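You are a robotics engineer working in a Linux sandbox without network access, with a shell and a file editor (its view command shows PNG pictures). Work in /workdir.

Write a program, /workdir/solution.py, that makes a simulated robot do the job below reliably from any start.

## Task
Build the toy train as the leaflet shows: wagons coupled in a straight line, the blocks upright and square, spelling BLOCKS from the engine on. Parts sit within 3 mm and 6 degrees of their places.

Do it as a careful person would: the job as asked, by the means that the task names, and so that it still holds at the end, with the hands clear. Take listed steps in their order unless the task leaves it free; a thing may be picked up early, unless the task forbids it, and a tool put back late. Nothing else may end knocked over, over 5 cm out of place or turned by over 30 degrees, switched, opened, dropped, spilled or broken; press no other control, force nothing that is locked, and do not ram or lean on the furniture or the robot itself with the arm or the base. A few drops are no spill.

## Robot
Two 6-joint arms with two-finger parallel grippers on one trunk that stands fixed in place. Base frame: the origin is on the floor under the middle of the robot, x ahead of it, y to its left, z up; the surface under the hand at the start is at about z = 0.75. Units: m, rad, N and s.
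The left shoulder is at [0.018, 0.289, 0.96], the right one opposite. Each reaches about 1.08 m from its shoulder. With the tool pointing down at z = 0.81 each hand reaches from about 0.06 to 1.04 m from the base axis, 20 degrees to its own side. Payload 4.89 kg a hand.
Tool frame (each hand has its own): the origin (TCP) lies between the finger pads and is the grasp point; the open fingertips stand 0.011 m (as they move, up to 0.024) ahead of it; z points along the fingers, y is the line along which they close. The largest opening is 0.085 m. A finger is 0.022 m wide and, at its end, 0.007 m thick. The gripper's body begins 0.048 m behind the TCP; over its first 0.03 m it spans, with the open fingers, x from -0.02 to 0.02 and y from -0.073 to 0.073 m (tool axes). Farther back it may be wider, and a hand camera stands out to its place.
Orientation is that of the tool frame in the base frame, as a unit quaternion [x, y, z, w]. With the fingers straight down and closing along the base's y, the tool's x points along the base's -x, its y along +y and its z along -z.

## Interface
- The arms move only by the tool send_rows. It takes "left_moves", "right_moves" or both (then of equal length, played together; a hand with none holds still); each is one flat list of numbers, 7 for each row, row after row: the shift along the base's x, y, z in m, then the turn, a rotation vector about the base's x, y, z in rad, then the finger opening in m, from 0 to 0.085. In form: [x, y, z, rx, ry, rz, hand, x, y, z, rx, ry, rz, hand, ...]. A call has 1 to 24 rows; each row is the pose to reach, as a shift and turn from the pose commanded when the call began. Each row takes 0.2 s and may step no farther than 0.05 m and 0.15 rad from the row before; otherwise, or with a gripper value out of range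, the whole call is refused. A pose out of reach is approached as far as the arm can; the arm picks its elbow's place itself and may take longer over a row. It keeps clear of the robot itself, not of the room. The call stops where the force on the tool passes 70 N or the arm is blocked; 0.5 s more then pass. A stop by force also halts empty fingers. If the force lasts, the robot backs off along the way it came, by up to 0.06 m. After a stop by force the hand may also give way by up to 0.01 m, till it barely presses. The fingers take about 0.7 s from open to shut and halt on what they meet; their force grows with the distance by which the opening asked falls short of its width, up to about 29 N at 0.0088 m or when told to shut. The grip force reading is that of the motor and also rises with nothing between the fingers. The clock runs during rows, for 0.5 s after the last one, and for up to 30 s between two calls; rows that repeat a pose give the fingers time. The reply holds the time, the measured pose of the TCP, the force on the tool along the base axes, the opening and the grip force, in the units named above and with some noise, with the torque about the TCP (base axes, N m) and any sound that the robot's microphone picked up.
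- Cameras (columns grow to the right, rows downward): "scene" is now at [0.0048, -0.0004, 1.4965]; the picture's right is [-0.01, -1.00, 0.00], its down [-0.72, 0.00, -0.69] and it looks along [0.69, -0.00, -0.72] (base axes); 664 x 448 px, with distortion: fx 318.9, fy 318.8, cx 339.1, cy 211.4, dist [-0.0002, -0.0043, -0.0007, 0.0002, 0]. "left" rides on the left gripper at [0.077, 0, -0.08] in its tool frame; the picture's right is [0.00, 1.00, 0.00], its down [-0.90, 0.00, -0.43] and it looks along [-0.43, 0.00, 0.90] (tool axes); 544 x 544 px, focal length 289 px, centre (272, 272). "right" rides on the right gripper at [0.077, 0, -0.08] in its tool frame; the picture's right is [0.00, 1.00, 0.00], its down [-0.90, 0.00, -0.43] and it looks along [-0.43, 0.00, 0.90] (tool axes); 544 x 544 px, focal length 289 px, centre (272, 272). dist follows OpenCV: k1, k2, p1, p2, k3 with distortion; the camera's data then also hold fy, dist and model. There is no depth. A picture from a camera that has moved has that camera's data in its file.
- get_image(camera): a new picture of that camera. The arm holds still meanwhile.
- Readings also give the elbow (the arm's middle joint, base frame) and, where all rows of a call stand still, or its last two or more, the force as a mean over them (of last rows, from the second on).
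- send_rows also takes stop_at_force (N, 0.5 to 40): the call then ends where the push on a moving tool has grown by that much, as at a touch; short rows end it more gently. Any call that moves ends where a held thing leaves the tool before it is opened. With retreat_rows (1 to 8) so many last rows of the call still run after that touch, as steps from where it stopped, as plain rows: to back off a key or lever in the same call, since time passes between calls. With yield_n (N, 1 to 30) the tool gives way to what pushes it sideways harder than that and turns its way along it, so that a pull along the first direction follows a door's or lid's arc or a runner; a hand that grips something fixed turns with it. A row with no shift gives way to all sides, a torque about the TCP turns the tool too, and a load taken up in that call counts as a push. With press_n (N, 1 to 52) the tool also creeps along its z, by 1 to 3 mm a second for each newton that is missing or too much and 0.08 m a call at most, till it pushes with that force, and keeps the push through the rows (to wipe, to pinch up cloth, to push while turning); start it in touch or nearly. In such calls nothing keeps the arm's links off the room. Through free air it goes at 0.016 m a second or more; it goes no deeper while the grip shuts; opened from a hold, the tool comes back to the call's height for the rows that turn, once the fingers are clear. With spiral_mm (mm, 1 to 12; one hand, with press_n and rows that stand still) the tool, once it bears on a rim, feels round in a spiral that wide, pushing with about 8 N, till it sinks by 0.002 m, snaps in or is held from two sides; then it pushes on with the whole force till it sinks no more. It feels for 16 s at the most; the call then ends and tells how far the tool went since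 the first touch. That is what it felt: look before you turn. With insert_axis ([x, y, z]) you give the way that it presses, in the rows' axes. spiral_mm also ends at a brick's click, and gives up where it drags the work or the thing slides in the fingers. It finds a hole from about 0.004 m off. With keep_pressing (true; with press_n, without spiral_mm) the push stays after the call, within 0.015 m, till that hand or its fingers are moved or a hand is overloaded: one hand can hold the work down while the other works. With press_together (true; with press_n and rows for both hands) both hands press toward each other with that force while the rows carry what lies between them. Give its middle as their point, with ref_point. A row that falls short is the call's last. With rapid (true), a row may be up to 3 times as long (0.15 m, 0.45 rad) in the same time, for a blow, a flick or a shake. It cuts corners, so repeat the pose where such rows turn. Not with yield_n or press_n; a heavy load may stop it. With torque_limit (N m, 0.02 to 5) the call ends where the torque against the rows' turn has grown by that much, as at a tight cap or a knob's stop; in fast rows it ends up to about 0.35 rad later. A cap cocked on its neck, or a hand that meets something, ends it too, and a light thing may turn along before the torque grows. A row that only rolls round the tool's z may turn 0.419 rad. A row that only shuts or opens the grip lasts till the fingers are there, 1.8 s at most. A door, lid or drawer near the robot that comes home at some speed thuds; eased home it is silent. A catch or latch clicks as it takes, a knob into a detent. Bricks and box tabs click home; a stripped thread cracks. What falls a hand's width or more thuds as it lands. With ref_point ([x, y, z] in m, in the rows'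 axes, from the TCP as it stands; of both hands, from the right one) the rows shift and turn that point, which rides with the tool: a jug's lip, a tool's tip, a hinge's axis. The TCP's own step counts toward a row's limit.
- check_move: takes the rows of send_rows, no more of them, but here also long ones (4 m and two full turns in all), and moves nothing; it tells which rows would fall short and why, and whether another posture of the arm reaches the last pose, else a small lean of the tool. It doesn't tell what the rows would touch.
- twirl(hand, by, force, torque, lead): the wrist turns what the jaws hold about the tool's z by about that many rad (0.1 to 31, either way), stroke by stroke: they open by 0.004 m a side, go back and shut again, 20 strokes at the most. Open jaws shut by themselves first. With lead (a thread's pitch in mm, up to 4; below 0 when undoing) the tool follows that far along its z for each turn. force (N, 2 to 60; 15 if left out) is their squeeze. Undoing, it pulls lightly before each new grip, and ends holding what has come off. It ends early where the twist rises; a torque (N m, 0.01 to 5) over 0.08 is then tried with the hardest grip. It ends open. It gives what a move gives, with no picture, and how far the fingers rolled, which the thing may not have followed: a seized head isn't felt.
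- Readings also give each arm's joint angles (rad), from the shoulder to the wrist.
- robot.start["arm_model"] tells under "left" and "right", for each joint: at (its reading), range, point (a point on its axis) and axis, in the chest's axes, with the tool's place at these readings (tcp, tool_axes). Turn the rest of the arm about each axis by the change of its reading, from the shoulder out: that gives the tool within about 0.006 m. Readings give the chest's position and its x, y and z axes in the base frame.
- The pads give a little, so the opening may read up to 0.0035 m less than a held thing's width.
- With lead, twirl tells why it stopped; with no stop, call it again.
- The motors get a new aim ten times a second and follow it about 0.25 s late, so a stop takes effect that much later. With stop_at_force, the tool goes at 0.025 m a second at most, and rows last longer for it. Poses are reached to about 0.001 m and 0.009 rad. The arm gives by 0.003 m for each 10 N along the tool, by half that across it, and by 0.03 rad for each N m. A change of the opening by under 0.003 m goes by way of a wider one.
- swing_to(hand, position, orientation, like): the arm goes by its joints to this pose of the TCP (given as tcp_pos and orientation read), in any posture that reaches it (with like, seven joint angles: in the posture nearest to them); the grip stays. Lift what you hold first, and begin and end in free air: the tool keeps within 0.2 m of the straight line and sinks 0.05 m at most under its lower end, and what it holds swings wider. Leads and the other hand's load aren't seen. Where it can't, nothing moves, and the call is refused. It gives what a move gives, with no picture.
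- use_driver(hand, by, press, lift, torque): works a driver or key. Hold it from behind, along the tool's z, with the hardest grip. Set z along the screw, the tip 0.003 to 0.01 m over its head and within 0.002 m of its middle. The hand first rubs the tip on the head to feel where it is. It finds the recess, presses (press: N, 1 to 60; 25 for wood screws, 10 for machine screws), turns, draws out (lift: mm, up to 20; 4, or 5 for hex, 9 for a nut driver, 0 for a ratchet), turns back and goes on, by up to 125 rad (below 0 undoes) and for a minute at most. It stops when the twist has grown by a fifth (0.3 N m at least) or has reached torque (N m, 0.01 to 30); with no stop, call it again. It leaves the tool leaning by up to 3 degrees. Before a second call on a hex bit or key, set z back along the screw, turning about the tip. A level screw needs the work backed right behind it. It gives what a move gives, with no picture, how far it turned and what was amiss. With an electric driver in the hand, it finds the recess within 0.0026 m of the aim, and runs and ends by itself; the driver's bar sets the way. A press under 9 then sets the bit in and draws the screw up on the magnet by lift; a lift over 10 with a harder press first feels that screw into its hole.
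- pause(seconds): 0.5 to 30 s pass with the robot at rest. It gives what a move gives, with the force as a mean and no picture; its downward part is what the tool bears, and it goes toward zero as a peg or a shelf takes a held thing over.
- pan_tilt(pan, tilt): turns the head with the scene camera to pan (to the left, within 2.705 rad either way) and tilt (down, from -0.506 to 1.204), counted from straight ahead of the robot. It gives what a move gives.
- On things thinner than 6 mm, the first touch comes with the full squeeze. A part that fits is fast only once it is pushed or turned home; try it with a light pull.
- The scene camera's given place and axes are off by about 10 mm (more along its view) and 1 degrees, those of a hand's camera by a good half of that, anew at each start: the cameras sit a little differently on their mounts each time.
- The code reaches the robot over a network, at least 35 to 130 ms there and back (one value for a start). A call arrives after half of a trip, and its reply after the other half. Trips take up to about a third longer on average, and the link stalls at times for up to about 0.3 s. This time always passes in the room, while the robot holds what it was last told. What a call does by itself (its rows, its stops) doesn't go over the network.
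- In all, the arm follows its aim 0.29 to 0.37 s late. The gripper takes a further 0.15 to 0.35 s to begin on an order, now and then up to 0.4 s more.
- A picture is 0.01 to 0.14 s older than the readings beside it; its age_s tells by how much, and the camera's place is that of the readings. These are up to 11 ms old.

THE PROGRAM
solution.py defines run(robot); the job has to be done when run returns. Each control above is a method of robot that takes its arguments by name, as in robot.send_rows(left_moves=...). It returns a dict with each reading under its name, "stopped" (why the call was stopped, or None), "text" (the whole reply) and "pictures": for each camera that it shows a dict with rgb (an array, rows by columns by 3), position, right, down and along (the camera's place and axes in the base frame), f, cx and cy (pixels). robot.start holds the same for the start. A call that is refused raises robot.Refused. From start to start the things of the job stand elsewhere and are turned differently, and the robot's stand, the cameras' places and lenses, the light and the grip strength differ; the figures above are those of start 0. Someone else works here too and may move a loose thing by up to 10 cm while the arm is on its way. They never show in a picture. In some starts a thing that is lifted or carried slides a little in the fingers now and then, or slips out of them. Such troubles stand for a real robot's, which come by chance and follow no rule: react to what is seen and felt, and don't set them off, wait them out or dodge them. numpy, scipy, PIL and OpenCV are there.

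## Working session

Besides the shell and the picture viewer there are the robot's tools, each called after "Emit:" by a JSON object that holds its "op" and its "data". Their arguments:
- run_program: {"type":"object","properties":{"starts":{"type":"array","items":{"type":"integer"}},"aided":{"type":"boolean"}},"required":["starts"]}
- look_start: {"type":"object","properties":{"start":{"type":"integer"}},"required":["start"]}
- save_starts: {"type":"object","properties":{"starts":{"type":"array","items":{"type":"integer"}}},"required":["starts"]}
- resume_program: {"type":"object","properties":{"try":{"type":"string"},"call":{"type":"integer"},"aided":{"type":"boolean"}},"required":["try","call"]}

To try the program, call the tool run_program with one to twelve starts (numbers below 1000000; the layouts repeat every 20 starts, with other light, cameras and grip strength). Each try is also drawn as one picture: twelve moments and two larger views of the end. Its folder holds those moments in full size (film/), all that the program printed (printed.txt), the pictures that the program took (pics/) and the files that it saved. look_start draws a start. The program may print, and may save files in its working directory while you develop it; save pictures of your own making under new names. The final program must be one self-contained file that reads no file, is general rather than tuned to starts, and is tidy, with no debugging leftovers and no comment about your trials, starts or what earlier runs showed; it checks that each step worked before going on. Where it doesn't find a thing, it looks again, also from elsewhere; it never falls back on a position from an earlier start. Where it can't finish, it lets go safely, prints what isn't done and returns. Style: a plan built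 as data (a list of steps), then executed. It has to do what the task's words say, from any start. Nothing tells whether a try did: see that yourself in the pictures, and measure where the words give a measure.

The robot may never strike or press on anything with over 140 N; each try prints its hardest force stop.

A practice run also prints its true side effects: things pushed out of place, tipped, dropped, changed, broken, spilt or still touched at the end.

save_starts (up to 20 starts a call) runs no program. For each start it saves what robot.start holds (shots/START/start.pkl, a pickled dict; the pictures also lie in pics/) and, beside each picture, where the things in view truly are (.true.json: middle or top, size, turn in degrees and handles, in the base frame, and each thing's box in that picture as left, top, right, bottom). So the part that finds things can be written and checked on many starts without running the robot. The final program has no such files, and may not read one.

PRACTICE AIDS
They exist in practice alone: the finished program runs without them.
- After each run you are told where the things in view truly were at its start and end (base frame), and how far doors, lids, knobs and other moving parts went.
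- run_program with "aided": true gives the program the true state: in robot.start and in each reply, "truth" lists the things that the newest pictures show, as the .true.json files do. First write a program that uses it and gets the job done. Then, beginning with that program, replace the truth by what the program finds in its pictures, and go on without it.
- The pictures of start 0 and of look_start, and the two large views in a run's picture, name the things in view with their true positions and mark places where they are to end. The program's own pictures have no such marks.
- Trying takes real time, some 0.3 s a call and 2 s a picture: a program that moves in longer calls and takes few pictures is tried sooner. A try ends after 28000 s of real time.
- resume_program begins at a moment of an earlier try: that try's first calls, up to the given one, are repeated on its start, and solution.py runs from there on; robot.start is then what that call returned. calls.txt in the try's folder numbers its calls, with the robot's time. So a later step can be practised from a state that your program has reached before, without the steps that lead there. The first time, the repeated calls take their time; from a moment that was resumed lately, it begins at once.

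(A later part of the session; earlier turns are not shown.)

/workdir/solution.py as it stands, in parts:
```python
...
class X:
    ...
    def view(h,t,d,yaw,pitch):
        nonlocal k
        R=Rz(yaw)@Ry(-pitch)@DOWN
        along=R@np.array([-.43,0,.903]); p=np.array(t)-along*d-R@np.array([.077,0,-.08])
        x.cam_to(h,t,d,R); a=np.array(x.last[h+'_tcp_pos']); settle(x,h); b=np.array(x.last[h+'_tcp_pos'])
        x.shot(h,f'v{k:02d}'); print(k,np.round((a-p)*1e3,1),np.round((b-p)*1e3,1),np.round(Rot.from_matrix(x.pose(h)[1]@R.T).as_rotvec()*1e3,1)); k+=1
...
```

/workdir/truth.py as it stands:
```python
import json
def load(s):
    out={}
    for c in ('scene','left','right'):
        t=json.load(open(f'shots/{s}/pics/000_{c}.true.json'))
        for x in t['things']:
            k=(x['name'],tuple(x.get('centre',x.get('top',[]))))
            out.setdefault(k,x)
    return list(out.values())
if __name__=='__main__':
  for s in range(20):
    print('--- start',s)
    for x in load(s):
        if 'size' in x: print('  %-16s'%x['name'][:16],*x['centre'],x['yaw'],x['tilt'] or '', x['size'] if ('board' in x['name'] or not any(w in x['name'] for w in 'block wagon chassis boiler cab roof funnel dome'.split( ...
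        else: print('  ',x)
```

Emit:
{"op": "run_program", "data": {"starts": [4]}}

```text
start 4: the program ran to its end; ended at 172 s after 125 calls; force stops 0; side effects: none; picture: runs/004_start4/film.png
truly, at the start (base frame, m): red-wheeled engine chassis middle [0.612, 0.178, 0.801], turned -90.0 degrees; train wagon middle [0.766, -0.017, 0.787], turned 111.0 degrees; train wagon middle [0.582, -0.097, 0.787], turned 40.0 degrees; black boiler middle [0.525, 0.176, 0.776], turned 137.0 degrees; red cab middle [0.668, 0.313, 0.782], turned 138.0 degrees; white roof middle [0.806, 0.222, 0.767], turned -162.0 degrees; grey funnel middle [0.825, 0.352, 0.775], turned -32.0 degrees; gold dome middle [0.656, 0.414, 0.77], turned 33.0 degrees; pink peg block middle [0.664, -0.218, 0.777], turned -90.0 degrees; orange peg block middle [0.659, -0.422, 0.777], turned 1.0 degrees; yellow peg block middle [0.459, -0.23, 0.777], turned 5.0 degrees; green peg block middle [0.465, 0.096, 0.777], turned -176.0 degrees; blue peg block middle [0.45, -0.305, 0.777], turned 75.0 degrees; purple peg block middle [0.682, -0.313, 0.777], turned -21.0 degrees; base tier left door middle [0.557, 0.482, 0.871], turned to 0.0 degrees (shut 0.0, open 150.0); base tier door frame middle [0.666, 0.482, 0.846], turned to 90.0 degrees (shut 0.0, open 90.0)
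truly, at the end (base frame, m): red-wheeled engine chassis middle [0.612, 0.178, 0.801], turned -90.0 degrees; train wagon middle [0.766, -0.017, 0.787], turned 111.0 degrees; train wagon middle [0.582, -0.097, 0.787], turned 40.0 degrees; black boiler middle [0.525, 0.176, 0.776], turned 137.0 degrees; red cab middle [0.668, 0.313, 0.782], turned 138.0 degrees; white roof middle [0.806, 0.222, 0.767], turned -162.0 degrees; grey funnel middle [0.825, 0.352, 0.775], turned -32.0 degrees; gold dome middle [0.656, 0.414, 0.77], turned 33.0 degrees; pink peg block middle [0.664, -0.218, 0.777], turned -90.0 degrees; orange peg block middle [0.659, -0.422, 0.777], turned 1.0 degrees; yellow peg block middle [0.459, -0.23, 0.777], turned 5.0 degrees; green peg block middle [0.465, 0.096, 0.777], turned -176.0 degrees; blue peg block middle [0.45, -0.305, 0.777], turned 75.0 degrees; purple peg block middle [0.682, -0.313, 0.777], turned -21.0 degrees; blue work board middle [0.642, 0.01, 0.754], turned -90.0 degrees; base tier left door middle [0.557, 0.482, 0.871], turned to 0.0 degrees (shut 0.0, open 150.0)
truly, parts that move: base tier left door turns from 0 (shut) to 150 (open) degrees: 0 at the start, 0 to 0 on the way, 0 at the end; base tier door frame turns from 0 (shut) to 90 (open) degrees: 90 at the start, 90 to 90 on the way, 90 at the end; base tier right door turns from 0 (shut) to 150 (open) degrees: 0 at the start, 0 to 0 on the way, 0 at the end
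0 [-2.3  1.3 -0. ] [-1.9  1.6 -0.5] [ 0.  -0.9  0. ]
1 [ 2.  -1.   0.2] [ 2.2 -1.2  0.4] [-3.3 -2.3  1. ]
2 [ 0.3 -0.7  0.6] [ 0.3 -0.8  0.5] [-0.6 -4.4 -1. ]
3 [-1.   0.4  1.1] [-1.   0.1  0.3] [1.8 1.6 0.3]
4 [-0.   0.3 -0.4] [ 0.1  0.4 -0.4] [ 1.5 -1.6  2.4]
5 [ 1.2  0.2 -0.9] [ 1.   0.1 -0.5] [-3.9  3.2  0.9]
6 [0.5 0.7 0.6] [0.5 0.7 0.6] [ 1.   1.6 -0.3]
7 [-0.7 -1.2 -0.3] [-0.7 -1.  -0.4] [-1.7  2.8 -2.7]
8 [-1.8  1.1 -0.2] [-1.9  0.9 -0.3] [ 6.6 -0.   0.8]
9 [0.5 0.  0.3] [ 0.5 -0.1  0.2] [-6.5  4.9  3.1]
10 [ 0.6 -0.2 -0.1] [ 0.7 -0.1  0.2] [-0.8 -4.4 -5.4]
11 [ 0.6 -0.5 -0.4] [ 0.5 -0.3 -0.1] [2. 0. 4.]
12 [0.2 0.7 0.2] [0.1 0.5 0.4] [-4.2  0.4 -3. ]
13 [-0.4 -0.9  0.3] [-0.4 -0.9  0.1] [-2.3 -1.2  0.1]
14 [-0.7  0.4 -0.6] [-1.   0.1 -0.7] [2.4 4.2 1.4]
15 [0.4 0.7 0.5] [0.4 0.7 0.6] [ 1.   1.9 -0. ]
16 [-0.6 -1.4 -1.1] [-0.8 -1.5 -0.9] [-1.8  1.   3. ]
17 [2.3 0.2 0.7] [1.8 0.2 0.6] [-0.9 -4.2 -0.7]
18 [-0.2  0.4  0.8] [-0.3  0.6  0.7] [ 5.8  2.9 -1.4]
19 [-1.6 -0.3 -0.4] [-1.2  0.2 -0.5] [-3.4 -2.   1.3]
20 [0.6 0.1 0.5] [ 1.1  0.3 -0.1] [-0.3 -0.9 -0.6]
21 [-0.7  0.3 -0.2] [-0.7 -0.6 -0. ] [-2.1  0.4 -4.9]
22 [ 0.9  0.1 -0.4] [ 0.9  0.1 -0.4] [-0.5 -2.4  3.2]
23 [-1.3 -2.4 -0. ] [-0.1 -1.5 -1.3] [-1.7 -2.9  2.3]
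24 [ 0.9 -1.   0.5] [ 1.  -0.9  0.4] [-0.6  4.4 -4.6]
25 [ 0.2 -0.3  0.5] [ 0.6 -0.7  0.6] [-0.5  2.8  4.6]
26 [-1.4  1.  -0.3] [-1.3  1.  -0.1] [ 3.7 -0.5  3. ]
27 [-0.1 -0.   0.4] [ 0.2 -0.1  0.1] [ 4.1 -6.1 -2.2]
28 [ 0.  -0.7 -0.2] [ 0.1 -0.6 -0.2] [-0.7 -3.9 -3.9]
29 [ 1.   0.6 -0.3] [ 1.   0.9 -0. ] [-1.6  0.5 -0.9]
30 [-0.3 -1.4  0.4] [-0.3 -1.3  0.3] [-0.9  2.9  5.9]
31 [-0.7  0.7 -0.6] [-0.6  0.6 -0.6] [ 0.5 -2.4 -1.8]
32 [-0.4  1.5 -0.3] [ 0.1  1.4 -0.4] [-2.6 -5.3  3.7]
33 [-0.8 -0.7 -0.2] [-0.9 -0.7 -0.3] [-3.2 -0.6 -5. ]
34 [1.  0.1 1.3] [ 1.1 -0.   1. ] [-2.4  2.2  4.6]
taken
```

```bash
cd /workdir; tail -22 runs/004_start4/printed.txt; python3 -c "
import pickle,numpy as np,cv2
d=pickle.load(open('runs/004_start4/v00.pkl','rb')); print({k:v for k,v in d.items() if k!='pictures'})
d=pickle.load(open('runs/003_start4/p0.pkl','rb')); print(str(d.get('truth'))[:300])
def L(n): return list(pickle.load(open(f'runs/004_start4/{n}.pkl','rb'))['pictures'].values())[0]['rgb'][::-1,::-1,::-1]
ims=[L(n) for n in 'g85 g50 g20 gside f50 f20'.split()]
cv2.imwrite('pics/m.png',np.vstack([np.hstack(ims[i:i+3]) for i in (0,3)]))
ims=[L('v%02d'%n)[150:420,100:440] for n in (3,4,5,6,8,9,12,13,14,16,17,18,19,20,21,29,30,31,32,33)]
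cv2.imwrite('pics/m2.png',np.vstack([np.hstack(ims[i:i+5]) for i in range(0,20,5)]))
"
```

```text
14 [-0.7  0.4 -0.6] [-1.   0.1 -0.7] [2.4 4.2 1.4]
15 [0.4 0.7 0.5] [0.4 0.7 0.6] [ 1.   1.9 -0. ]
16 [-0.6 -1.4 -1.1] [-0.8 -1.5 -0.9] [-1.8  1.   3. ]
17 [2.3 0.2 0.7] [1.8 0.2 0.6] [-0.9 -4.2 -0.7]
18 [-0.2  0.4  0.8] [-0.3  0.6  0.7] [ 5.8  2.9 -1.4]
19 [-1.6 -0.3 -0.4] [-1.2  0.2 -0.5] [-3.4 -2.   1.3]
20 [0.6 0.1 0.5] [ 1.1  0.3 -0.1] [-0.3 -0.9 -0.6]
21 [-0.7  0.3 -0.2] [-0.7 -0.6 -0. ] [-2.1  0.4 -4.9]
22 [ 0.9  0.1 -0.4] [ 0.9  0.1 -0.4] [-0.5 -2.4  3.2]
23 [-1.3 -2.4 -0. ] [-0.1 -1.5 -1.3] [-1.7 -2.9  2.3]
24 [ 0.9 -1.   0.5] [ 1.  -0.9  0.4] [-0.6  4.4 -4.6]
25 [ 0.2 -0.3  0.5] [ 0.6 -0.7  0.6] [-0.5  2.8  4.6]
26 [-1.4  1.  -0.3] [-1.3  1.  -0.1] [ 3.7 -0.5  3. ]
27 [-0.1 -0.   0.4] [ 0.2 -0.1  0.1] [ 4.1 -6.1 -2.2]
28 [ 0.  -0.7 -0.2] [ 0.1 -0.6 -0.2] [-0.7 -3.9 -3.9]
29 [ 1.   0.6 -0.3] [ 1.   0.9 -0. ] [-1.6  0.5 -0.9]
30 [-0.3 -1.4  0.4] [-0.3 -1.3  0.3] [-0.9  2.9  5.9]
31 [-0.7  0.7 -0.6] [-0.6  0.6 -0.6] [ 0.5 -2.4 -1.8]
32 [-0.4  1.5 -0.3] [ 0.1  1.4 -0.4] [-2.6 -5.3  3.7]
33 [-0.8 -0.7 -0.2] [-0.9 -0.7 -0.3] [-3.2 -0.6 -5. ]
34 [1.  0.1 1.3] [ 1.1 -0.   1. ] [-2.4  2.2  4.6]
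taken
{'stopped': None, 'text': 'taken', 'taken': ''}
[{'name': 'red-wheeled engine chassis', 'centre': [0.612, 0.178, 0.801], 'size': [0.164, 0.069, 0.084], 'yaw': -90.0, 'tilt': 0, 'foot_top_z': [0.759, 0.843]}, {'name': 'train wagon', 'centre': [0.766, -0.017, 0.787], 'size': [0.194, 0.069, 0.056], 'yaw': 111.0, 'tilt': 0, 'foot_top_z': [0.759, 0.81
```

View /workdir/pics/m.png

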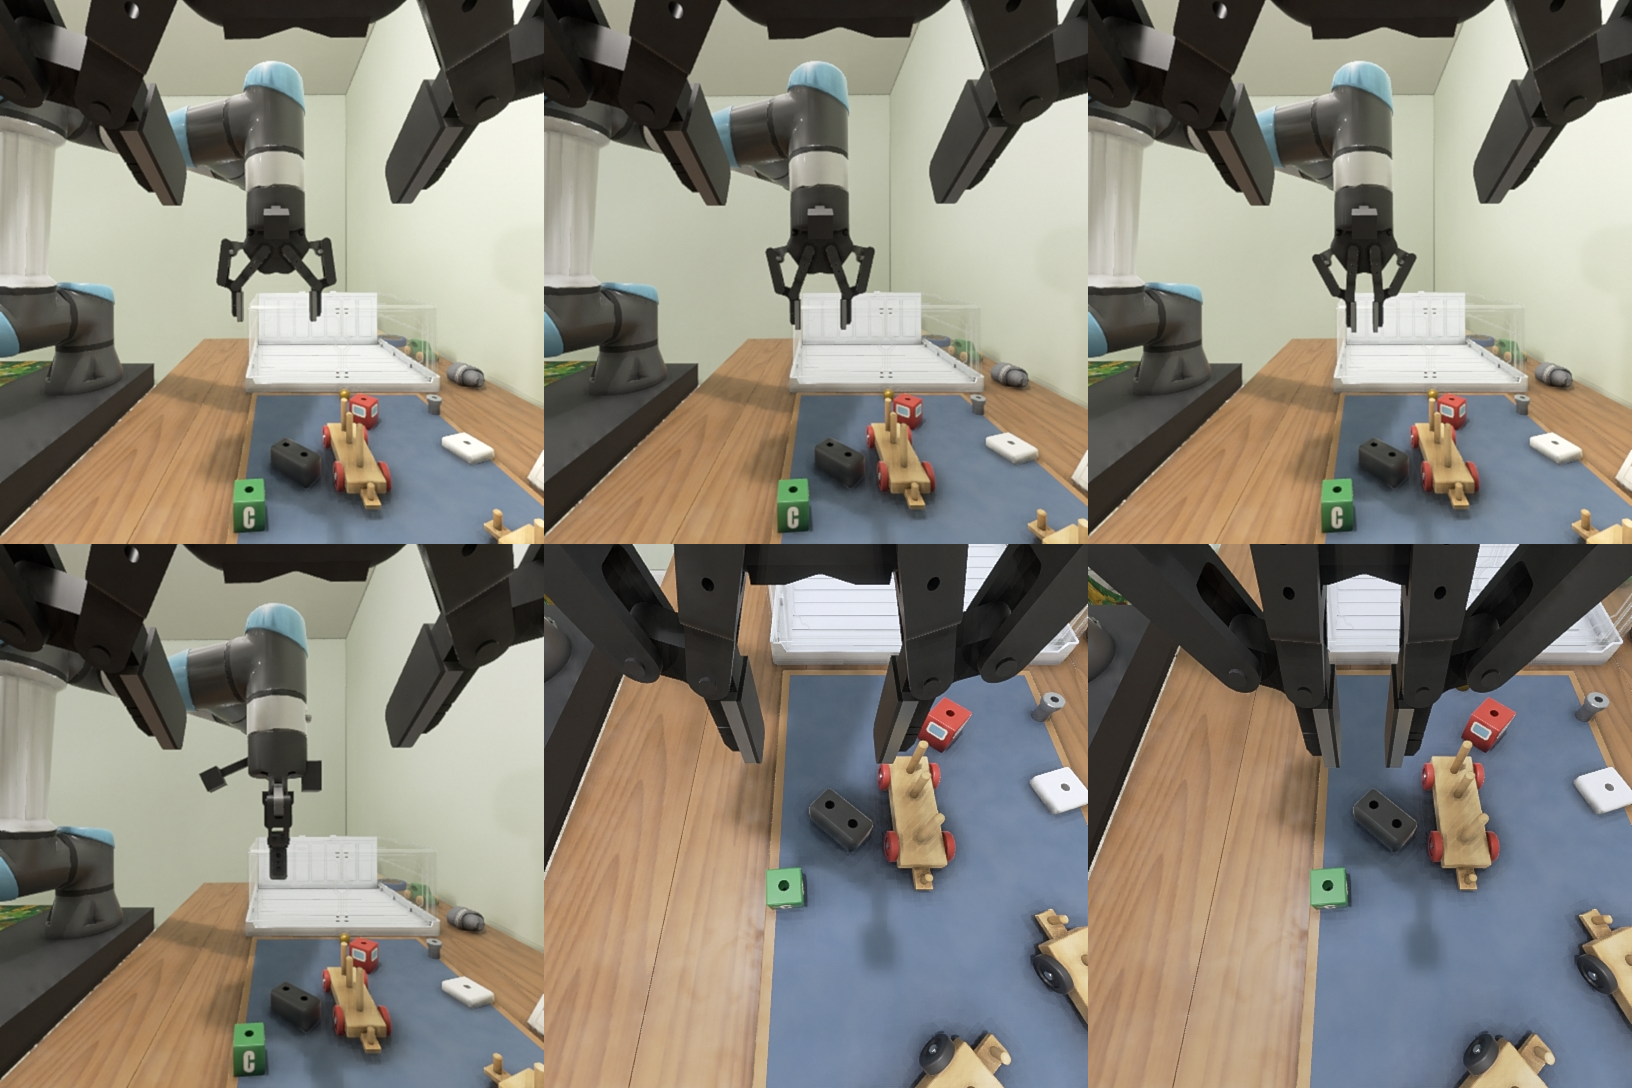

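View /workdir/pics/m2.png

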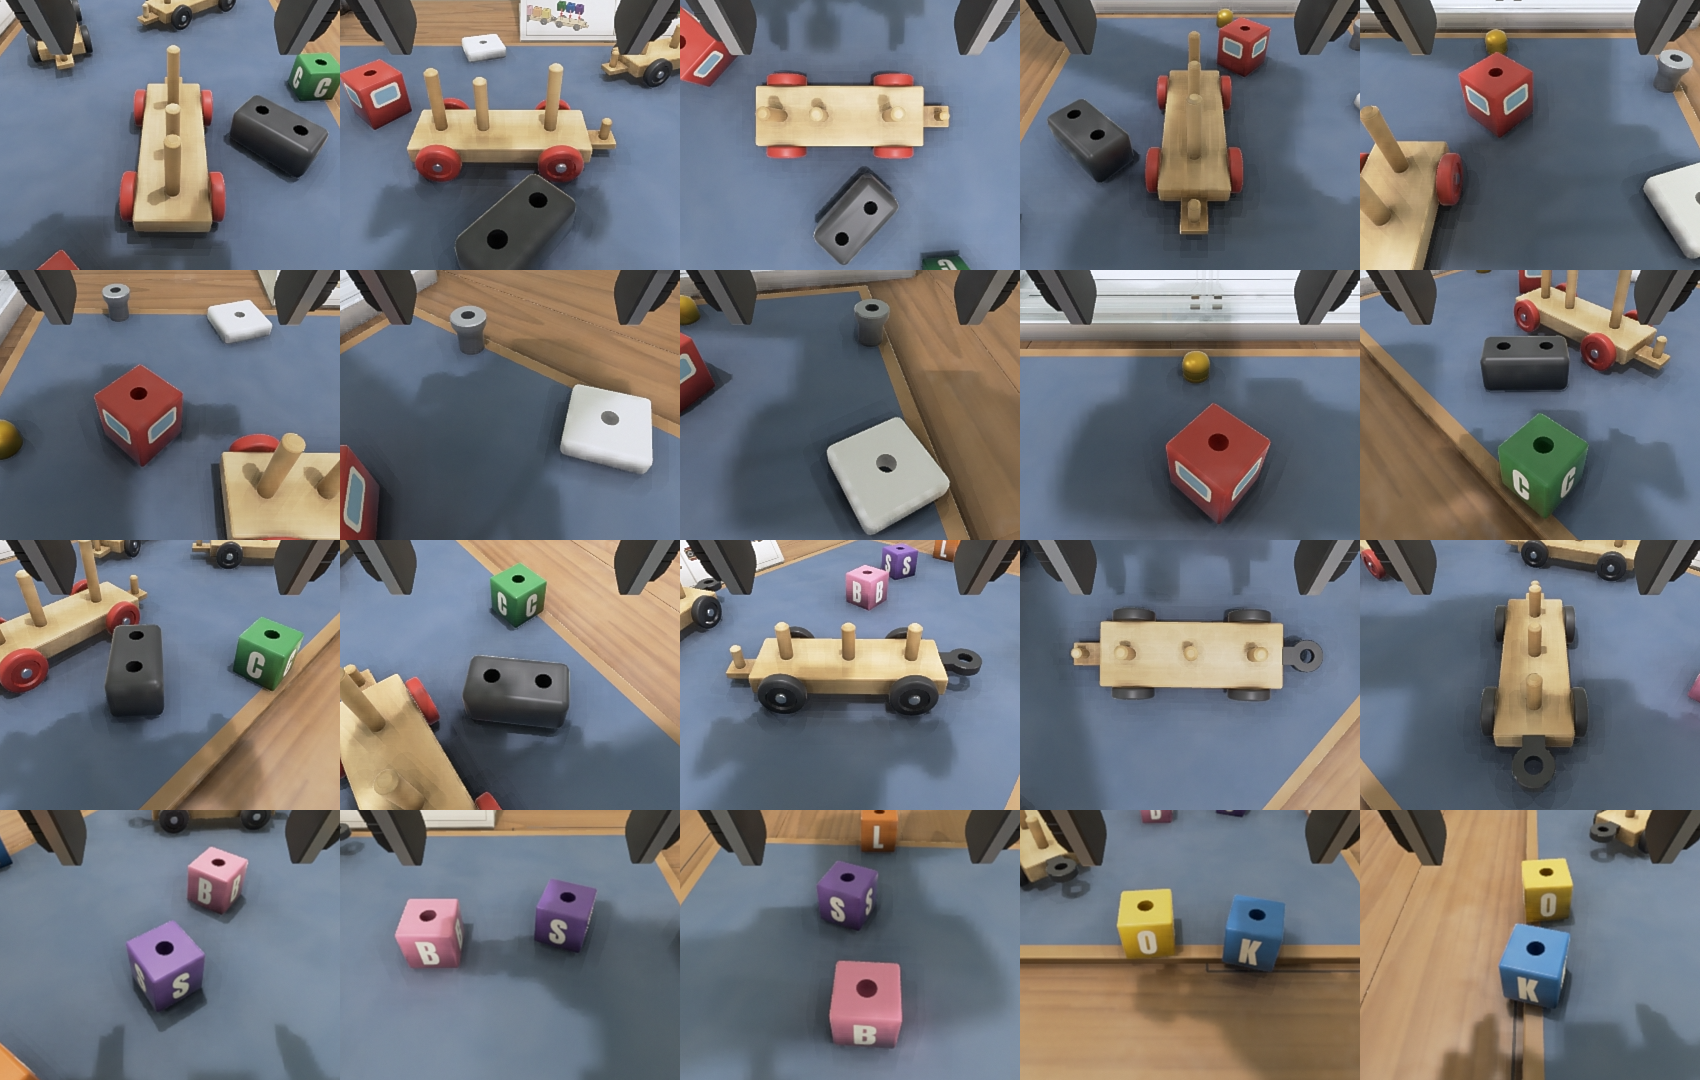

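```bash
mkdir -p /workdir/dev && cd /workdir/dev; cat > geo.py <<'E'
import numpy as np, cv2
from scipy.spatial.transform import Rotation
from scipy.spatial import ConvexHull
MM=1e-3
def turn(v): return cv2.Rodrigues(np.asarray(v,float))[0]
def pose(p=(0,0,0),R=np.eye(3)):
    T=np.eye(4); T[:3,:3]=R; T[:3,3]=p; return T
def flat(x,y,z,yaw): return pose((x,y,z),turn((0,0,yaw)))
def apply(T,P): return P@T[:3,:3].T+T[:3,3]
def inv(T): return pose(-T[:3,:3].T@T[:3,3],T[:3,:3].T)
class Solid:
    def __init__(s,verts,coarse,mat,edge=True):
        s.verts=verts; s.mat=mat; s.edge=edge
        s.planes=np.unique(np.round(ConvexHull(coarse).equations,7),axis=0)
CORN=np.array([(a,b,c) for a in(-1,1) for b in(-1,1) for c in(-1,1)],float)
OCT=np.array([(a,b,c) for a in range(5) for b in range(5-a) for c in[4-a-b]],float); OCT/=np.linalg.norm(OCT,axis=1)[:,None]
def box(c,size,r,mat,edge=True):
    c=np.array(c,float);h=np.array(size,float)/2
    v=(CORN[:,None]*(h-r+r*OCT)).reshape(-1,3)
    co=(CORN[:,None]*(h-.6*r+.6*r*np.eye(3))).reshape(-1,3) if r>3 else CORN*(h-.15*r)
    return Solid((c+v)*MM,(c+co)*MM,mat,edge)
def rod(c,prof,mat,axis=2,edge=True):
    def ring(n,pr):
        a=np.arange(n)*2*np.pi/n
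        v=np.array([np.c_[r*np.cos(a),r*np.sin(a),np.full(n,h)] for r,h in pr]).reshape(-1,3)
        return (np.roll(v,axis-2,axis=1)+c)*MM
    return Solid(ring(32,prof),ring(10,prof),mat,edge)
def rounded(r,lo,hi,a,b):
    t=np.radians([0,30,60,90])
    return [(r-a+a*np.sin(x),lo+a-a*np.cos(x)) for x in (t if a else t[:1])]+[(r-b+b*np.cos(x),hi-b+b*np.sin(x)) for x in (t if b else t[:1])]
def hole(x,z,r): return rod((x,0,0),[(r,z-.5),(r,z+.05)],'hole')
D0=dict(cL=140,cW=50,cz0=12,cz1=30,cr=1.5,cR=17,cwx1=-47,cwx2=47,cwz=17,cwy0=26,cwy1=34.5,cwr=2.5,
 p1=-50,p2=-16,p3=44,h1=80,h2=72,h3=84,pr=5,pc=2,tx1=94,tW=20,tz0=12,tz1=17,pinx=86,pinr=3.5,pinh=32,
 wL=140,wW=50,wz0=12,wz1=30,wR=17,wwx=47,wwy0=26,wwy1=34.5,wp=44,wh=56,wtx1=94,wpinx=86,rx=-86,rR=13,rz0=19,rz1=25,nW=12,
 bL=70,bW=38,bH=34,br=6,bx=17,hr=5.5,kW=42,kH=46,kr=2,oW=52,oH=16,orr=4,
 fr=11,fR=14,fH=32,fh1=22,fh2=28,dR=12,dH=22,dr=9,B=36,Br=2,BH=36,bhr=5.5,fhr=5.5,ohr=5.5,khr=5.5,mL=856,mW=376)
def models(d):
    g=type('D',(),d); M={}
    def wheels(xs,R,z,y0,y1,mat): return [rod((x,0,z),rounded(R,*sorted((s*y0,s*y1)),g.cwr,g.cwr),mat,1) for x in xs for s in(-1,1)]
    def peg(x,z0,h,r=g.pr): return rod((x,0,0),[(r,z0),(r,h-g.pc),(r-g.pc*.7,h)],'wood')
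    def tail(L,x1,px): return [box(((L/2-2+x1)/2,0,(g.tz0+g.tz1)/2),(x1-L/2+2,g.tW,g.tz1-g.tz0),.5,'wood'),peg(px,g.tz1,g.pinh,g.pinr)]
    M['chassis']=[box((0,0,(g.cz0+g.cz1)/2),(g.cL,g.cW,g.cz1-g.cz0),g.cr,'wood')]+wheels((g.cwx1,g.cwx2),g.cR,g.cR,g.cwy0,g.cwy1,'red')+[peg(g.p1,g.cz1,g.h1),peg(g.p2,g.cz1,g.h2),peg(g.p3,g.cz1,g.h3)]+tail(g.cL,g.tx1,g.pinx)
    M['wagon']=[box((0,0,(g.wz0+g.wz1)/2),(g.wL,g.wW,g.wz1-g.wz0),g.cr,'wood')]+wheels((-g.wwx,g.wwx),g.wR,g.wR,g.wwy0,g.wwy1,'black')+[peg(x*g.wp,g.wz1,g.wh) for x in(-1,0,1)]+tail(g.wL,g.wtx1,g.wpinx)+[rod((g.rx,0,0),rounded(g.rR,g.rz0,g.rz1,.7,.7),'black'),box((-g.wL/2-3,0,(g.rz0+g.rz1)/2),(8,g.nW,g.rz1-g.rz0),.3,'black')]
    M['boiler']=[box((0,0,g.bH/2),(g.bL,g.bW,g.bH),g.br,'black'),hole(-g.bx,g.bH,g.hr),hole(g.bx,g.bH,g.hr)]
    M['cab']=[box((0,0,g.kH/2),(g.kW,g.kW,g.kH),g.kr,'red'),hole(0,g.kH,g.khr)]
    M['roof']=[box((0,0,g.oH/2),(g.oW,g.oW,g.oH),g.orr,'white'),hole(0,g.oH,g.ohr)]
    M['funnel']=[rod((0,0,0),[(g.fr,0),(g.fr,g.fh1+1)],'grey'),rod((0,0,0),[(g.fr,g.fh1),(g.fR,g.fh2),(g.fR,g.fH)],'grey'),hole(0,g.fH,g.fhr)]
    M['dome']=[rod((0,0,0),rounded(g.dR,0,g.dH,.5,g.dr),'gold')]
    for c in 'pink orange yellow green blue purple'.split(): M[c]=[box((0,0,g.BH/2),(g.B,g.B,g.BH),g.Br,c),hole(0,g.BH,g.bhr)]
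    M['board']=[box((0,0,-.2),(g.mW,g.mL,.4),.01,'mat')]
    return M
class View:
    def __init__(s,pic,hand):
        s.hand=hand; s.rgb=pic['rgb']; s.f=pic['f']; s.c=np.array([pic['cx'],pic['cy']])-.5
        C=np.array([pic['right'],pic['down'],pic['along']]).T; u,_,v=np.linalg.svd(C)
        s.given=pose(pic['position'],u@v); s.T=s.given
        s.im=s.rgb.astype(np.float32)
    def project(s,P):
        Q=(P-s.T[:3,3])@s.T[:3,:3]; return Q[:,:2]/np.maximum(Q[:,2:],1e-3)*s.f+s.c
    def rays(s,uv): return np.c_[(uv-s.c)/s.f,np.ones(len(uv))]@s.T[:3,:3].T
def cast(o,d,solids):
    depth=np.full(len(d),np.inf); who=np.full(len(d),-1)
    for i,(so,T) in enumerate(solids):
        n=so.planes[:,:3]@T[:3,:3].T; a=n@(o-T[:3,3])+so.planes[:,3]; b=d@n.T
        t=-a/np.where(np.abs(b)<1e-12,1e-12,b)
        t0=np.where(b<0,t,0).max(1); t1=np.where(b>=0,t,np.inf).min(1)
        hit=(t0<t1)&(t0<depth); depth[hit]=t0[hit]; who[hit]=i
    return who,depth
def outline(view,so,T,step):
    W=apply(T,so.verts); z=(W-view.T[:3,3])@view.T[:3,2]
    if so.mat=='mat':
        c=np.array([[1,1],[-1,1],[-1,-1],[1,-1],[1,1]])*so.verts.max(0)[:2]; t=np.linspace(0,1,60)[1:-1,None]
        P=np.vstack([np.c_[c[i]*(1-t)+c[i+1]*t,0*t] for i in range(4)]); N=np.repeat([[0,1,0],[-1,0,0],[0,-1,0],[1,0,0]],len(t),0)
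        ok=(apply(T,P)-view.T[:3,3])@view.T[:3,2]>.05; P,N=P[ok],N[ok]
        uv=view.project(apply(T,P)); e=view.project(apply(T,P+1e-3*np.cross(N,[0,0,1])))-uv; n=np.c_[e[:,1],-e[:,0]]; n/=np.linalg.norm(n,axis=1)[:,None]
        n*=np.sign(((view.project(apply(T,P+1e-3*N))-uv)*n).sum(1))[:,None]
        return P,uv,n
    if z.min()<.02: return np.zeros((0,3)),np.zeros((0,2)),np.zeros((0,2))
    uv=view.project(W); h=cv2.convexHull(uv.astype(np.float32),returnPoints=False)[:,0]; h=np.r_[h,h[0]]
    e=np.diff(uv[h],axis=0); L=np.linalg.norm(e,axis=1)+1e-9; S=np.r_[0,np.cumsum(L)]
    s=(np.arange(max(int(S[-1]/step),8))+.5); s*=S[-1]/len(s); k=np.searchsorted(S,s)-1; t=(s-S[k])/L[k]
    za,zb=z[h[k]],z[h[k+1]]; t=(t*za/(t*za+(1-t)*zb))[:,None]
    P=so.verts[h[k]]*(1-t)+so.verts[h[k+1]]*t; n=np.c_[e[k,1],-e[k,0]]/L[k,None]
    return P,view.project(apply(T,P)),n
E
cat > bundle.py <<'E'
import sys,pickle,json; sys.path.insert(0,'/workdir')
from geo import *
import truth
NM={'chassis':'chassis','wagon':'wagon','boiler':'boiler','cab':'cab','roof':'roof','funnel':'funnel','dome':'dome','board':'board'}
def kind(n):
    if 'peg block' in n: return n.split()[0]
    for k in NM:
        if k in n: return k
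def tpose(x):
    k=kind(x['name']); c=x['centre']; y=np.radians(x['yaw'])
    off={'chassis':-.012,'wagon':.003}.get(k,0)
    return k,flat(c[0]+off*np.cos(y),c[1]+off*np.sin(y),x['foot_top_z'][0],y)
def contour(view,M,things,i,step=3):
    k,T=things[i]; allso=[(so,T2) for k2,T2 in things for so in M[k2] if k2!='board' and (k=='board' or np.linalg.norm(T2[:3,3]-T[:3,3])<.25)]
    out=[]
    for j,so in enumerate(M[k]):
        P,uv,n=outline(view,so,T,step)
        ok=(uv>6).all(1)&(uv[:,0]<538)&(uv[:,1]<np.where(abs(uv[:,0]-272)<70,420,315))
        out.append((np.full(ok.sum(),j),P[ok],uv[ok],n[ok]))
    J,P,uv,n=[np.concatenate(x) for x in zip(*out)]
    if len(J)==0: return J,P,uv,n
    o=view.T[:3,3]; z=(apply(T,P)-o)@view.T[:3,2]
    wi,di=cast(o,view.rays(uv-1.5*n),allso); wo,do=cast(o,view.rays(uv+2.5*n),allso)
    if k=='board': ok=(wi<0)&(wo<0)
    else:
        base=[a for a,(so,T2) in enumerate(allso) if T2 is T][0]
        mats=np.array([so.mat for so,_ in allso]+['']); 
        ok=(wi==base+J)&(mats[wo]!=mats[wi])&((do>z-.001)|((mats[wi]=='hole')&(wo>=base)&(wo<base+J)))
    return J[ok],P[ok],uv[ok],n[ok]
def edges(view,uv,n,L):
    t=np.arange(-L-1,L+1.01,.5); tan=np.c_[-n[:,1],n[:,0]]
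    S=0
    for o in(-1,0,1):
        q=(uv[:,None]+o*tan[:,None]+t[None,:,None]*n[:,None]).astype(np.float32)
        S=S+cv2.remap(view.im,q[...,0],q[...,1],cv2.INTER_LINEAR)/3
    G=S[:,2:]-S[:,:-2]; G=np.linalg.norm(G-.5*G.mean(2,keepdims=True),axis=2); t=t[1:-1]
    k=1+np.argmax((G*np.exp(-.5*(t/L/1.2)**2))[:,1:-1],1); r=np.arange(len(k)); a,b,c=G[r,k-1],G[r,k],G[r,k+1]
    ok=(b>=a)&(b>=c)&(b>3)
    return t[k]+.25*(a-c)/np.minimum(a-2*b+c,-1e-6),ok*np.minimum(b/10,1)
def jac(view,W,n):
    R=view.T[:3,:3]; Q=(W-view.T[:3,3])@R
    g=np.c_[n*view.f/Q[:,2:],-(n*Q[:,:2]).sum(1)*view.f/Q[:,2]**2]
    return g@R.T,g,Q
def draw(view,M,things,z=2):
    im=cv2.resize(view.rgb[...,::-1],None,fx=z,fy=z,interpolation=cv2.INTER_CUBIC)
    for i in range(len(things)):
        for p in contour(view,M,things,i)[2]: cv2.circle(im,tuple(np.round(((p+.5)*z-.5)*16).astype(int)),10,(255,0,255),-1,cv2.LINE_AA,4)
    return im
if __name__=='__main__':
    things=[tpose(x) for x in truth.load(4) if 'size' in x and kind(x['name'])!='board']+[('board',flat(.642,.01,.759,0))]
    views=[]
    for i in range(35):
        (h,p),=pickle.load(open(f'runs/004_start4/v{i:02d}.pkl','rb'))['pictures'].items(); views.append(View(p,h))
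    mount={'left':np.eye(4),'right':np.eye(4)}; d=dict(D0); keys=list(d); nt=len(things); nv=len(views)
    jit=[np.eye(4) for v in views]
    sched=[(12,0,0)]*4+[(8,0,0)]*3+[(5,1,0)]*3+[(3,1,0)]*3+[(2,1,0)]*3+[(1.5,1,1)]*3
    for L,free,fj in sched:
        M=models(d); dM={}
        if free:
            for a,key in enumerate(keys):
                M2=models({**d,key:d[key]+.01})
                for k in M:
                    for j,(s1,s2) in enumerate(zip(M[k],M2[k])):
                        dv=(s2.verts-s1.verts)*100
                        if np.abs(dv).max()>1e-9: dM.setdefault((k,j),[]).append((a,dv))
        N=18+4*nt+len(keys)+6*nv; H=np.zeros((N,N)); b=np.zeros(N); res=[]
        for vi,v in enumerate(views):
            v.T=v.given@jit[vi]@mount[v.hand]
            for i,(k,T) in enumerate(things):
                J,P,uv,n=contour(v,M,things,i)
                if len(J)<5: continue
                r,w=edges(v,uv,n,L); W=apply(T,P); gw,gc,Q=jac(v,W,n)
                w=w/(1+(r/(L/3))**2)**2*(.5 if k=='board' else 1)
                A=np.zeros((len(r),N)); o=9*(v.hand=='right')
                A[:,o:o+3]=-gc*MM; A[:,o+3:o+6]=-np.cross(Q,gc)*MM; A[:,o+6]=((uv-v.c)*n).sum(1)/v.f; A[:,o+7:o+9]=n
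                o=18+4*nt+len(keys)+6*vi; A[:,o:o+3]=-gc*MM; A[:,o+3:o+6]=-np.cross(Q,gc)*MM
                A[:,18+4*i:21+4*i]=gw*MM; A[:,21+4*i]=np.cross(W-T[:3,3],gw)[:,2]*MM
                gl=gw@T[:3,:3]
                for j in set(J):
                    m=J==j; V=M[k][j].verts
                    for a,dv in dM.get((k,j),[]):
                        u=gl[m]/np.linalg.norm(gl[m],axis=1)[:,None]; sup=np.argmax(u@V.T,1)
                        A[m,18+4*nt+a]=(dv[sup]*gl[m]).sum(1)
                H+=A.T@(A*w[:,None]); b+=A.T@(w*r); res.append(r[w>.05])
        pr=np.r_[[1e-2]*6,[1e-2 if fj else 1e7]*3,[1e-2]*6,[1e-2 if fj else 1e7]*3,[.3,.3,.3,1e-3]*nt,[.5 if free else 1e7]*len(keys),[20 if fj else 1e7]*6*nv]
        for i in range(nt):
            for j in range(i):
                a,c=20+4*i,20+4*j; e=(things[i][1][2,3]-things[j][1][2,3])/MM
                H[a,a]+=1e3;H[c,c]+=1e3;H[a,c]-=1e3;H[c,a]-=1e3; b[a]-=1e3*e; b[c]+=1e3*e
        o=18+4*nt+len(keys)
        for vi in range(nv): b[o+6*vi:o+6*vi+6]-=20*np.r_[jit[vi][:3,3],cv2.Rodrigues(jit[vi][:3,:3])[0][:,0]]/MM
        x=np.linalg.solve(H+np.diag(pr),b)
        for h,o in(('left',0),('right',9)):
            mount[h]=mount[h]@pose(x[o:o+3]*MM,turn(x[o+3:o+6]*MM))
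            for v in views:
                if v.hand==h: v.f+=x[o+6]; v.c=v.c+x[o+7:o+9]
        for i,(k,T) in enumerate(things): things[i]=(k,pose(T[:3,3]+x[18+4*i:21+4*i]*MM,turn((0,0,x[21+4*i]*MM))@T[:3,:3]))
        for a,key in enumerate(keys): d[key]+=np.clip(x[18+4*nt+a],-2,2)
        for key in('cr','br','kr','Br','cwr','orr','pc'): d[key]=max(d[key],.3)
        d['dr']=min(d['dr'],d['dR']-.1)
        o=18+4*nt+len(keys)
        for vi in range(nv): jit[vi]=jit[vi]@pose(x[o+6*vi:o+6*vi+3]*MM,turn(x[o+6*vi+3:o+6*vi+6]*MM))
        res=np.concatenate(res); print(L,len(res),'med %.3f'%np.median(abs(res)),*[np.round(np.r_[mount[h][:3,3],cv2.Rodrigues(mount[h][:3,:3])[0][:,0]]/MM,1) for h in mount],flush=True)
    print(views[0].f,views[0].c,views[-1].f,views[-1].c)
    print({k:round(float(v),1) for k,v in d.items()})
    for k,T in things: print(k,np.round(T[:3,3],4),round(np.degrees(np.arctan2(T[1,0],T[0,0])),1),end='; ')
    print(np.std([np.r_[j[:3,3],cv2.Rodrigues(j[:3,:3])[0][:,0]]/MM for j in jit],0))
    M=models(d)
    ims=[draw(views[i],M,things)[300:830,200:880][::-1,::-1] for i in(4,19,12,14,17,20)]
    cv2.imwrite('pics/m.png',np.vstack([np.hstack(ims[i:i+2]) for i in(0,2,4)]))
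    pickle.dump((d,things,[(v.T,v.f,v.c) for v in views]),open('dev/bundle.pkl','wb'))
E
cd /workdir; time python3 dev/bundle.py
```

```text
12 10359 med 3.765 [ 0.3  0.5  0.3  6.7  0.8 -1.1] [0.  0.3 0.5 4.1 2.3 0.7]
12 11181 med 3.470 [ 0.4 -0.   0.9 11.8  1.9 -1.9] [-0.  -0.4  1.5  6.4  5.1  1.5]
12 11951 med 3.064 [ 0.5 -1.3  0.7 14.3  3.3 -2.9] [-0.1 -1.6  2.5  7.8  8.4  2.4]
12 12907 med 2.563 [ 0.7 -2.4 -1.5 14.   3.7 -3.1] [-0.3 -1.9  1.8  9.4 11.9  2.7]
8 12909 med 1.511 [ 0.6 -3.2 -3.7 11.5  4.8 -3.2] [-0.2 -1.5  0.3 10.5 13.2  1.7]
8 14115 med 1.299 [ 0.6 -3.8 -5.7  9.1  5.6 -3.3] [ 0.3 -1.2 -1.4 11.  13.5  0.9]
8 14884 med 0.920 [ 0.6 -3.9 -6.6  8.4  5.9 -3.3] [ 1.  -1.3 -2.8 10.6 13.6  0.7]
5 14457 med 0.588 [ 0.5 -3.9 -7.   8.1  6.2 -3.1] [ 1.6 -1.8 -3.4  9.5 13.   0.8]
5 14865 med 0.361 [ 0.5 -3.9 -7.1  8.2  6.3 -2.9] [ 2.2 -2.1 -4.2  8.7 12.8  1.4]
5 15304 med 0.318 [ 0.4 -3.9 -7.1  8.1  6.4 -2.8] [ 2.7 -2.5 -4.8  8.1 12.9  2. ]
3 14757 med 0.246 [ 0.4 -3.9 -7.1  8.2  6.4 -2.8] [ 3.1 -2.7 -5.2  7.6 12.6  2.3]
3 15038 med 0.236 [ 0.4 -3.9 -7.1  8.2  6.4 -2.7] [ 3.7 -2.9 -5.7  7.4 11.8  2.9]
3 15692 med 0.234 [ 0.4 -3.9 -7.1  8.2  6.4 -2.7] [ 4.2 -3.  -6.4  7.6 11.5  3.8]
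2 15487 med 0.201 [ 0.4 -3.9 -7.1  8.2  6.4 -2.7] [ 4.3 -2.9 -6.7  7.9 11.6  4.3]
2 15883 med 0.200 [ 0.4 -3.9 -7.2  8.2  6.3 -2.7] [ 4.4 -2.9 -7.   8.1 11.6  4.6]
2 16102 med 0.196 [ 0.4 -3.8 -7.2  8.2  6.3 -2.7] [ 4.5 -2.9 -7.2  8.3 11.5  5. ]
1.5 15167 med 0.169 [ 0.4 -3.9 -7.1  8.2  6.5 -2.8] [ 4.6 -3.1 -6.9  8.8 11.2  5.4]
1.5 15556 med 0.139 [ 0.4 -3.9 -7.   8.2  6.6 -2.8] [ 4.6 -3.2 -6.7  9.3 10.9  5.6]
1.5 15692 med 0.126 [ 0.4 -4.  -6.9  8.2  6.6 -2.8] [ 4.7 -3.2 -6.6  9.3 10.9  5.7]
288.81009387520214 [271.53988003 271.45255181] 288.24122094962985 [271.43368117 271.09513907]
{'cL': 140.3, 'cW': 50.2, 'cz0': 11.9, 'cz1': 28.3, 'cr': 2.3, 'cR': 17.0, 'cwx1': -46.0, 'cwx2': 45.9, 'cwz': 17.0, 'cwy0': 25.5, 'cwy1': 34.7, 'cwr': 2.3, 'p1': -48.0, 'p2': -14.0, 'p3': 40.0, 'h1': 79.0, 'h2': 72.0, 'h3': 83.0, 'pr': 5.0, 'pc': 1.1, 'tx1': 93.8, 'tW': 18.1, 'tz0': 12.2, 'tz1': 17.9, 'pinx': 85.1, 'pinr': 3.9, 'pinh': 35.6, 'wL': 140.4, 'wW': 50.3, 'wz0': 11.9, 'wz1': 28.2, 'wR': 16.7, 'wwx': 46.0, 'wwy0': 25.1, 'wwy1': 34.5, 'wp': 47.0, 'wh': 55.1, 'wtx1': 94.0, 'wpinx': 85.1, 'rx': -87.5, 'rR': 12.2, 'rz0': 20.1, 'rz1': 28.0, 'nW': 13.7, 'bL': 69.3, 'bW': 37.8, 'bH': 34.1, 'br': 6.2, 'bx': 17.0, 'hr': 5.3, 'kW': 42.2, 'kH': 46.5, 'kr': 2.5, 'oW': 52.4, 'oH': 16.3, 'orr': 4.4, 'fr': 10.9, 'fR': 14.0, 'fH': 32.0, 'fh1': 24.8, 'fh2': 30.0, 'dR': 11.9, 'dH': 21.6, 'dr': 8.1, 'B': 36.1, 'Br': 2.2, 'BH': 36.2, 'bhr': 5.3, 'fhr': 5.4, 'ohr': 5.4, 'khr': 5.6, 'mL': 856.5, 'mW': 376.2}
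chassis [0.612  0.1905 0.7595] -90.0; wagon [ 0.7652 -0.0135  0.7595] 110.9; wagon [ 0.5851 -0.0946  0.7595] 39.6; boiler [0.5251 0.1767 0.7595] 137.4; cab [0.6681 0.3136 0.7595] 138.0; roof [0.8062 0.2226 0.7595] -162.2; funnel [0.8251 0.3527 0.7595] -33.6; dome [0.656  0.4147 0.7595] 33.4; pink [ 0.6642 -0.2176  0.7595] -90.0; orange [ 0.6595 -0.4218  0.7595] 1.6; yellow [ 0.4592 -0.2298  0.7595] 4.8; green [0.465  0.0964 0.7595] -175.7; blue [ 0.4502 -0.3049  0.7595] 75.5; purple [ 0.6823 -0.3127  0.7595] -20.9; board [0.6422 0.0105 0.7595] 0.0; [0.12415745 0.11310985 0.07684968 0.03600855 0.0374112  0.02515968]
real	2m34.776s
user	3m49.584s
sys	0m2.801s
```

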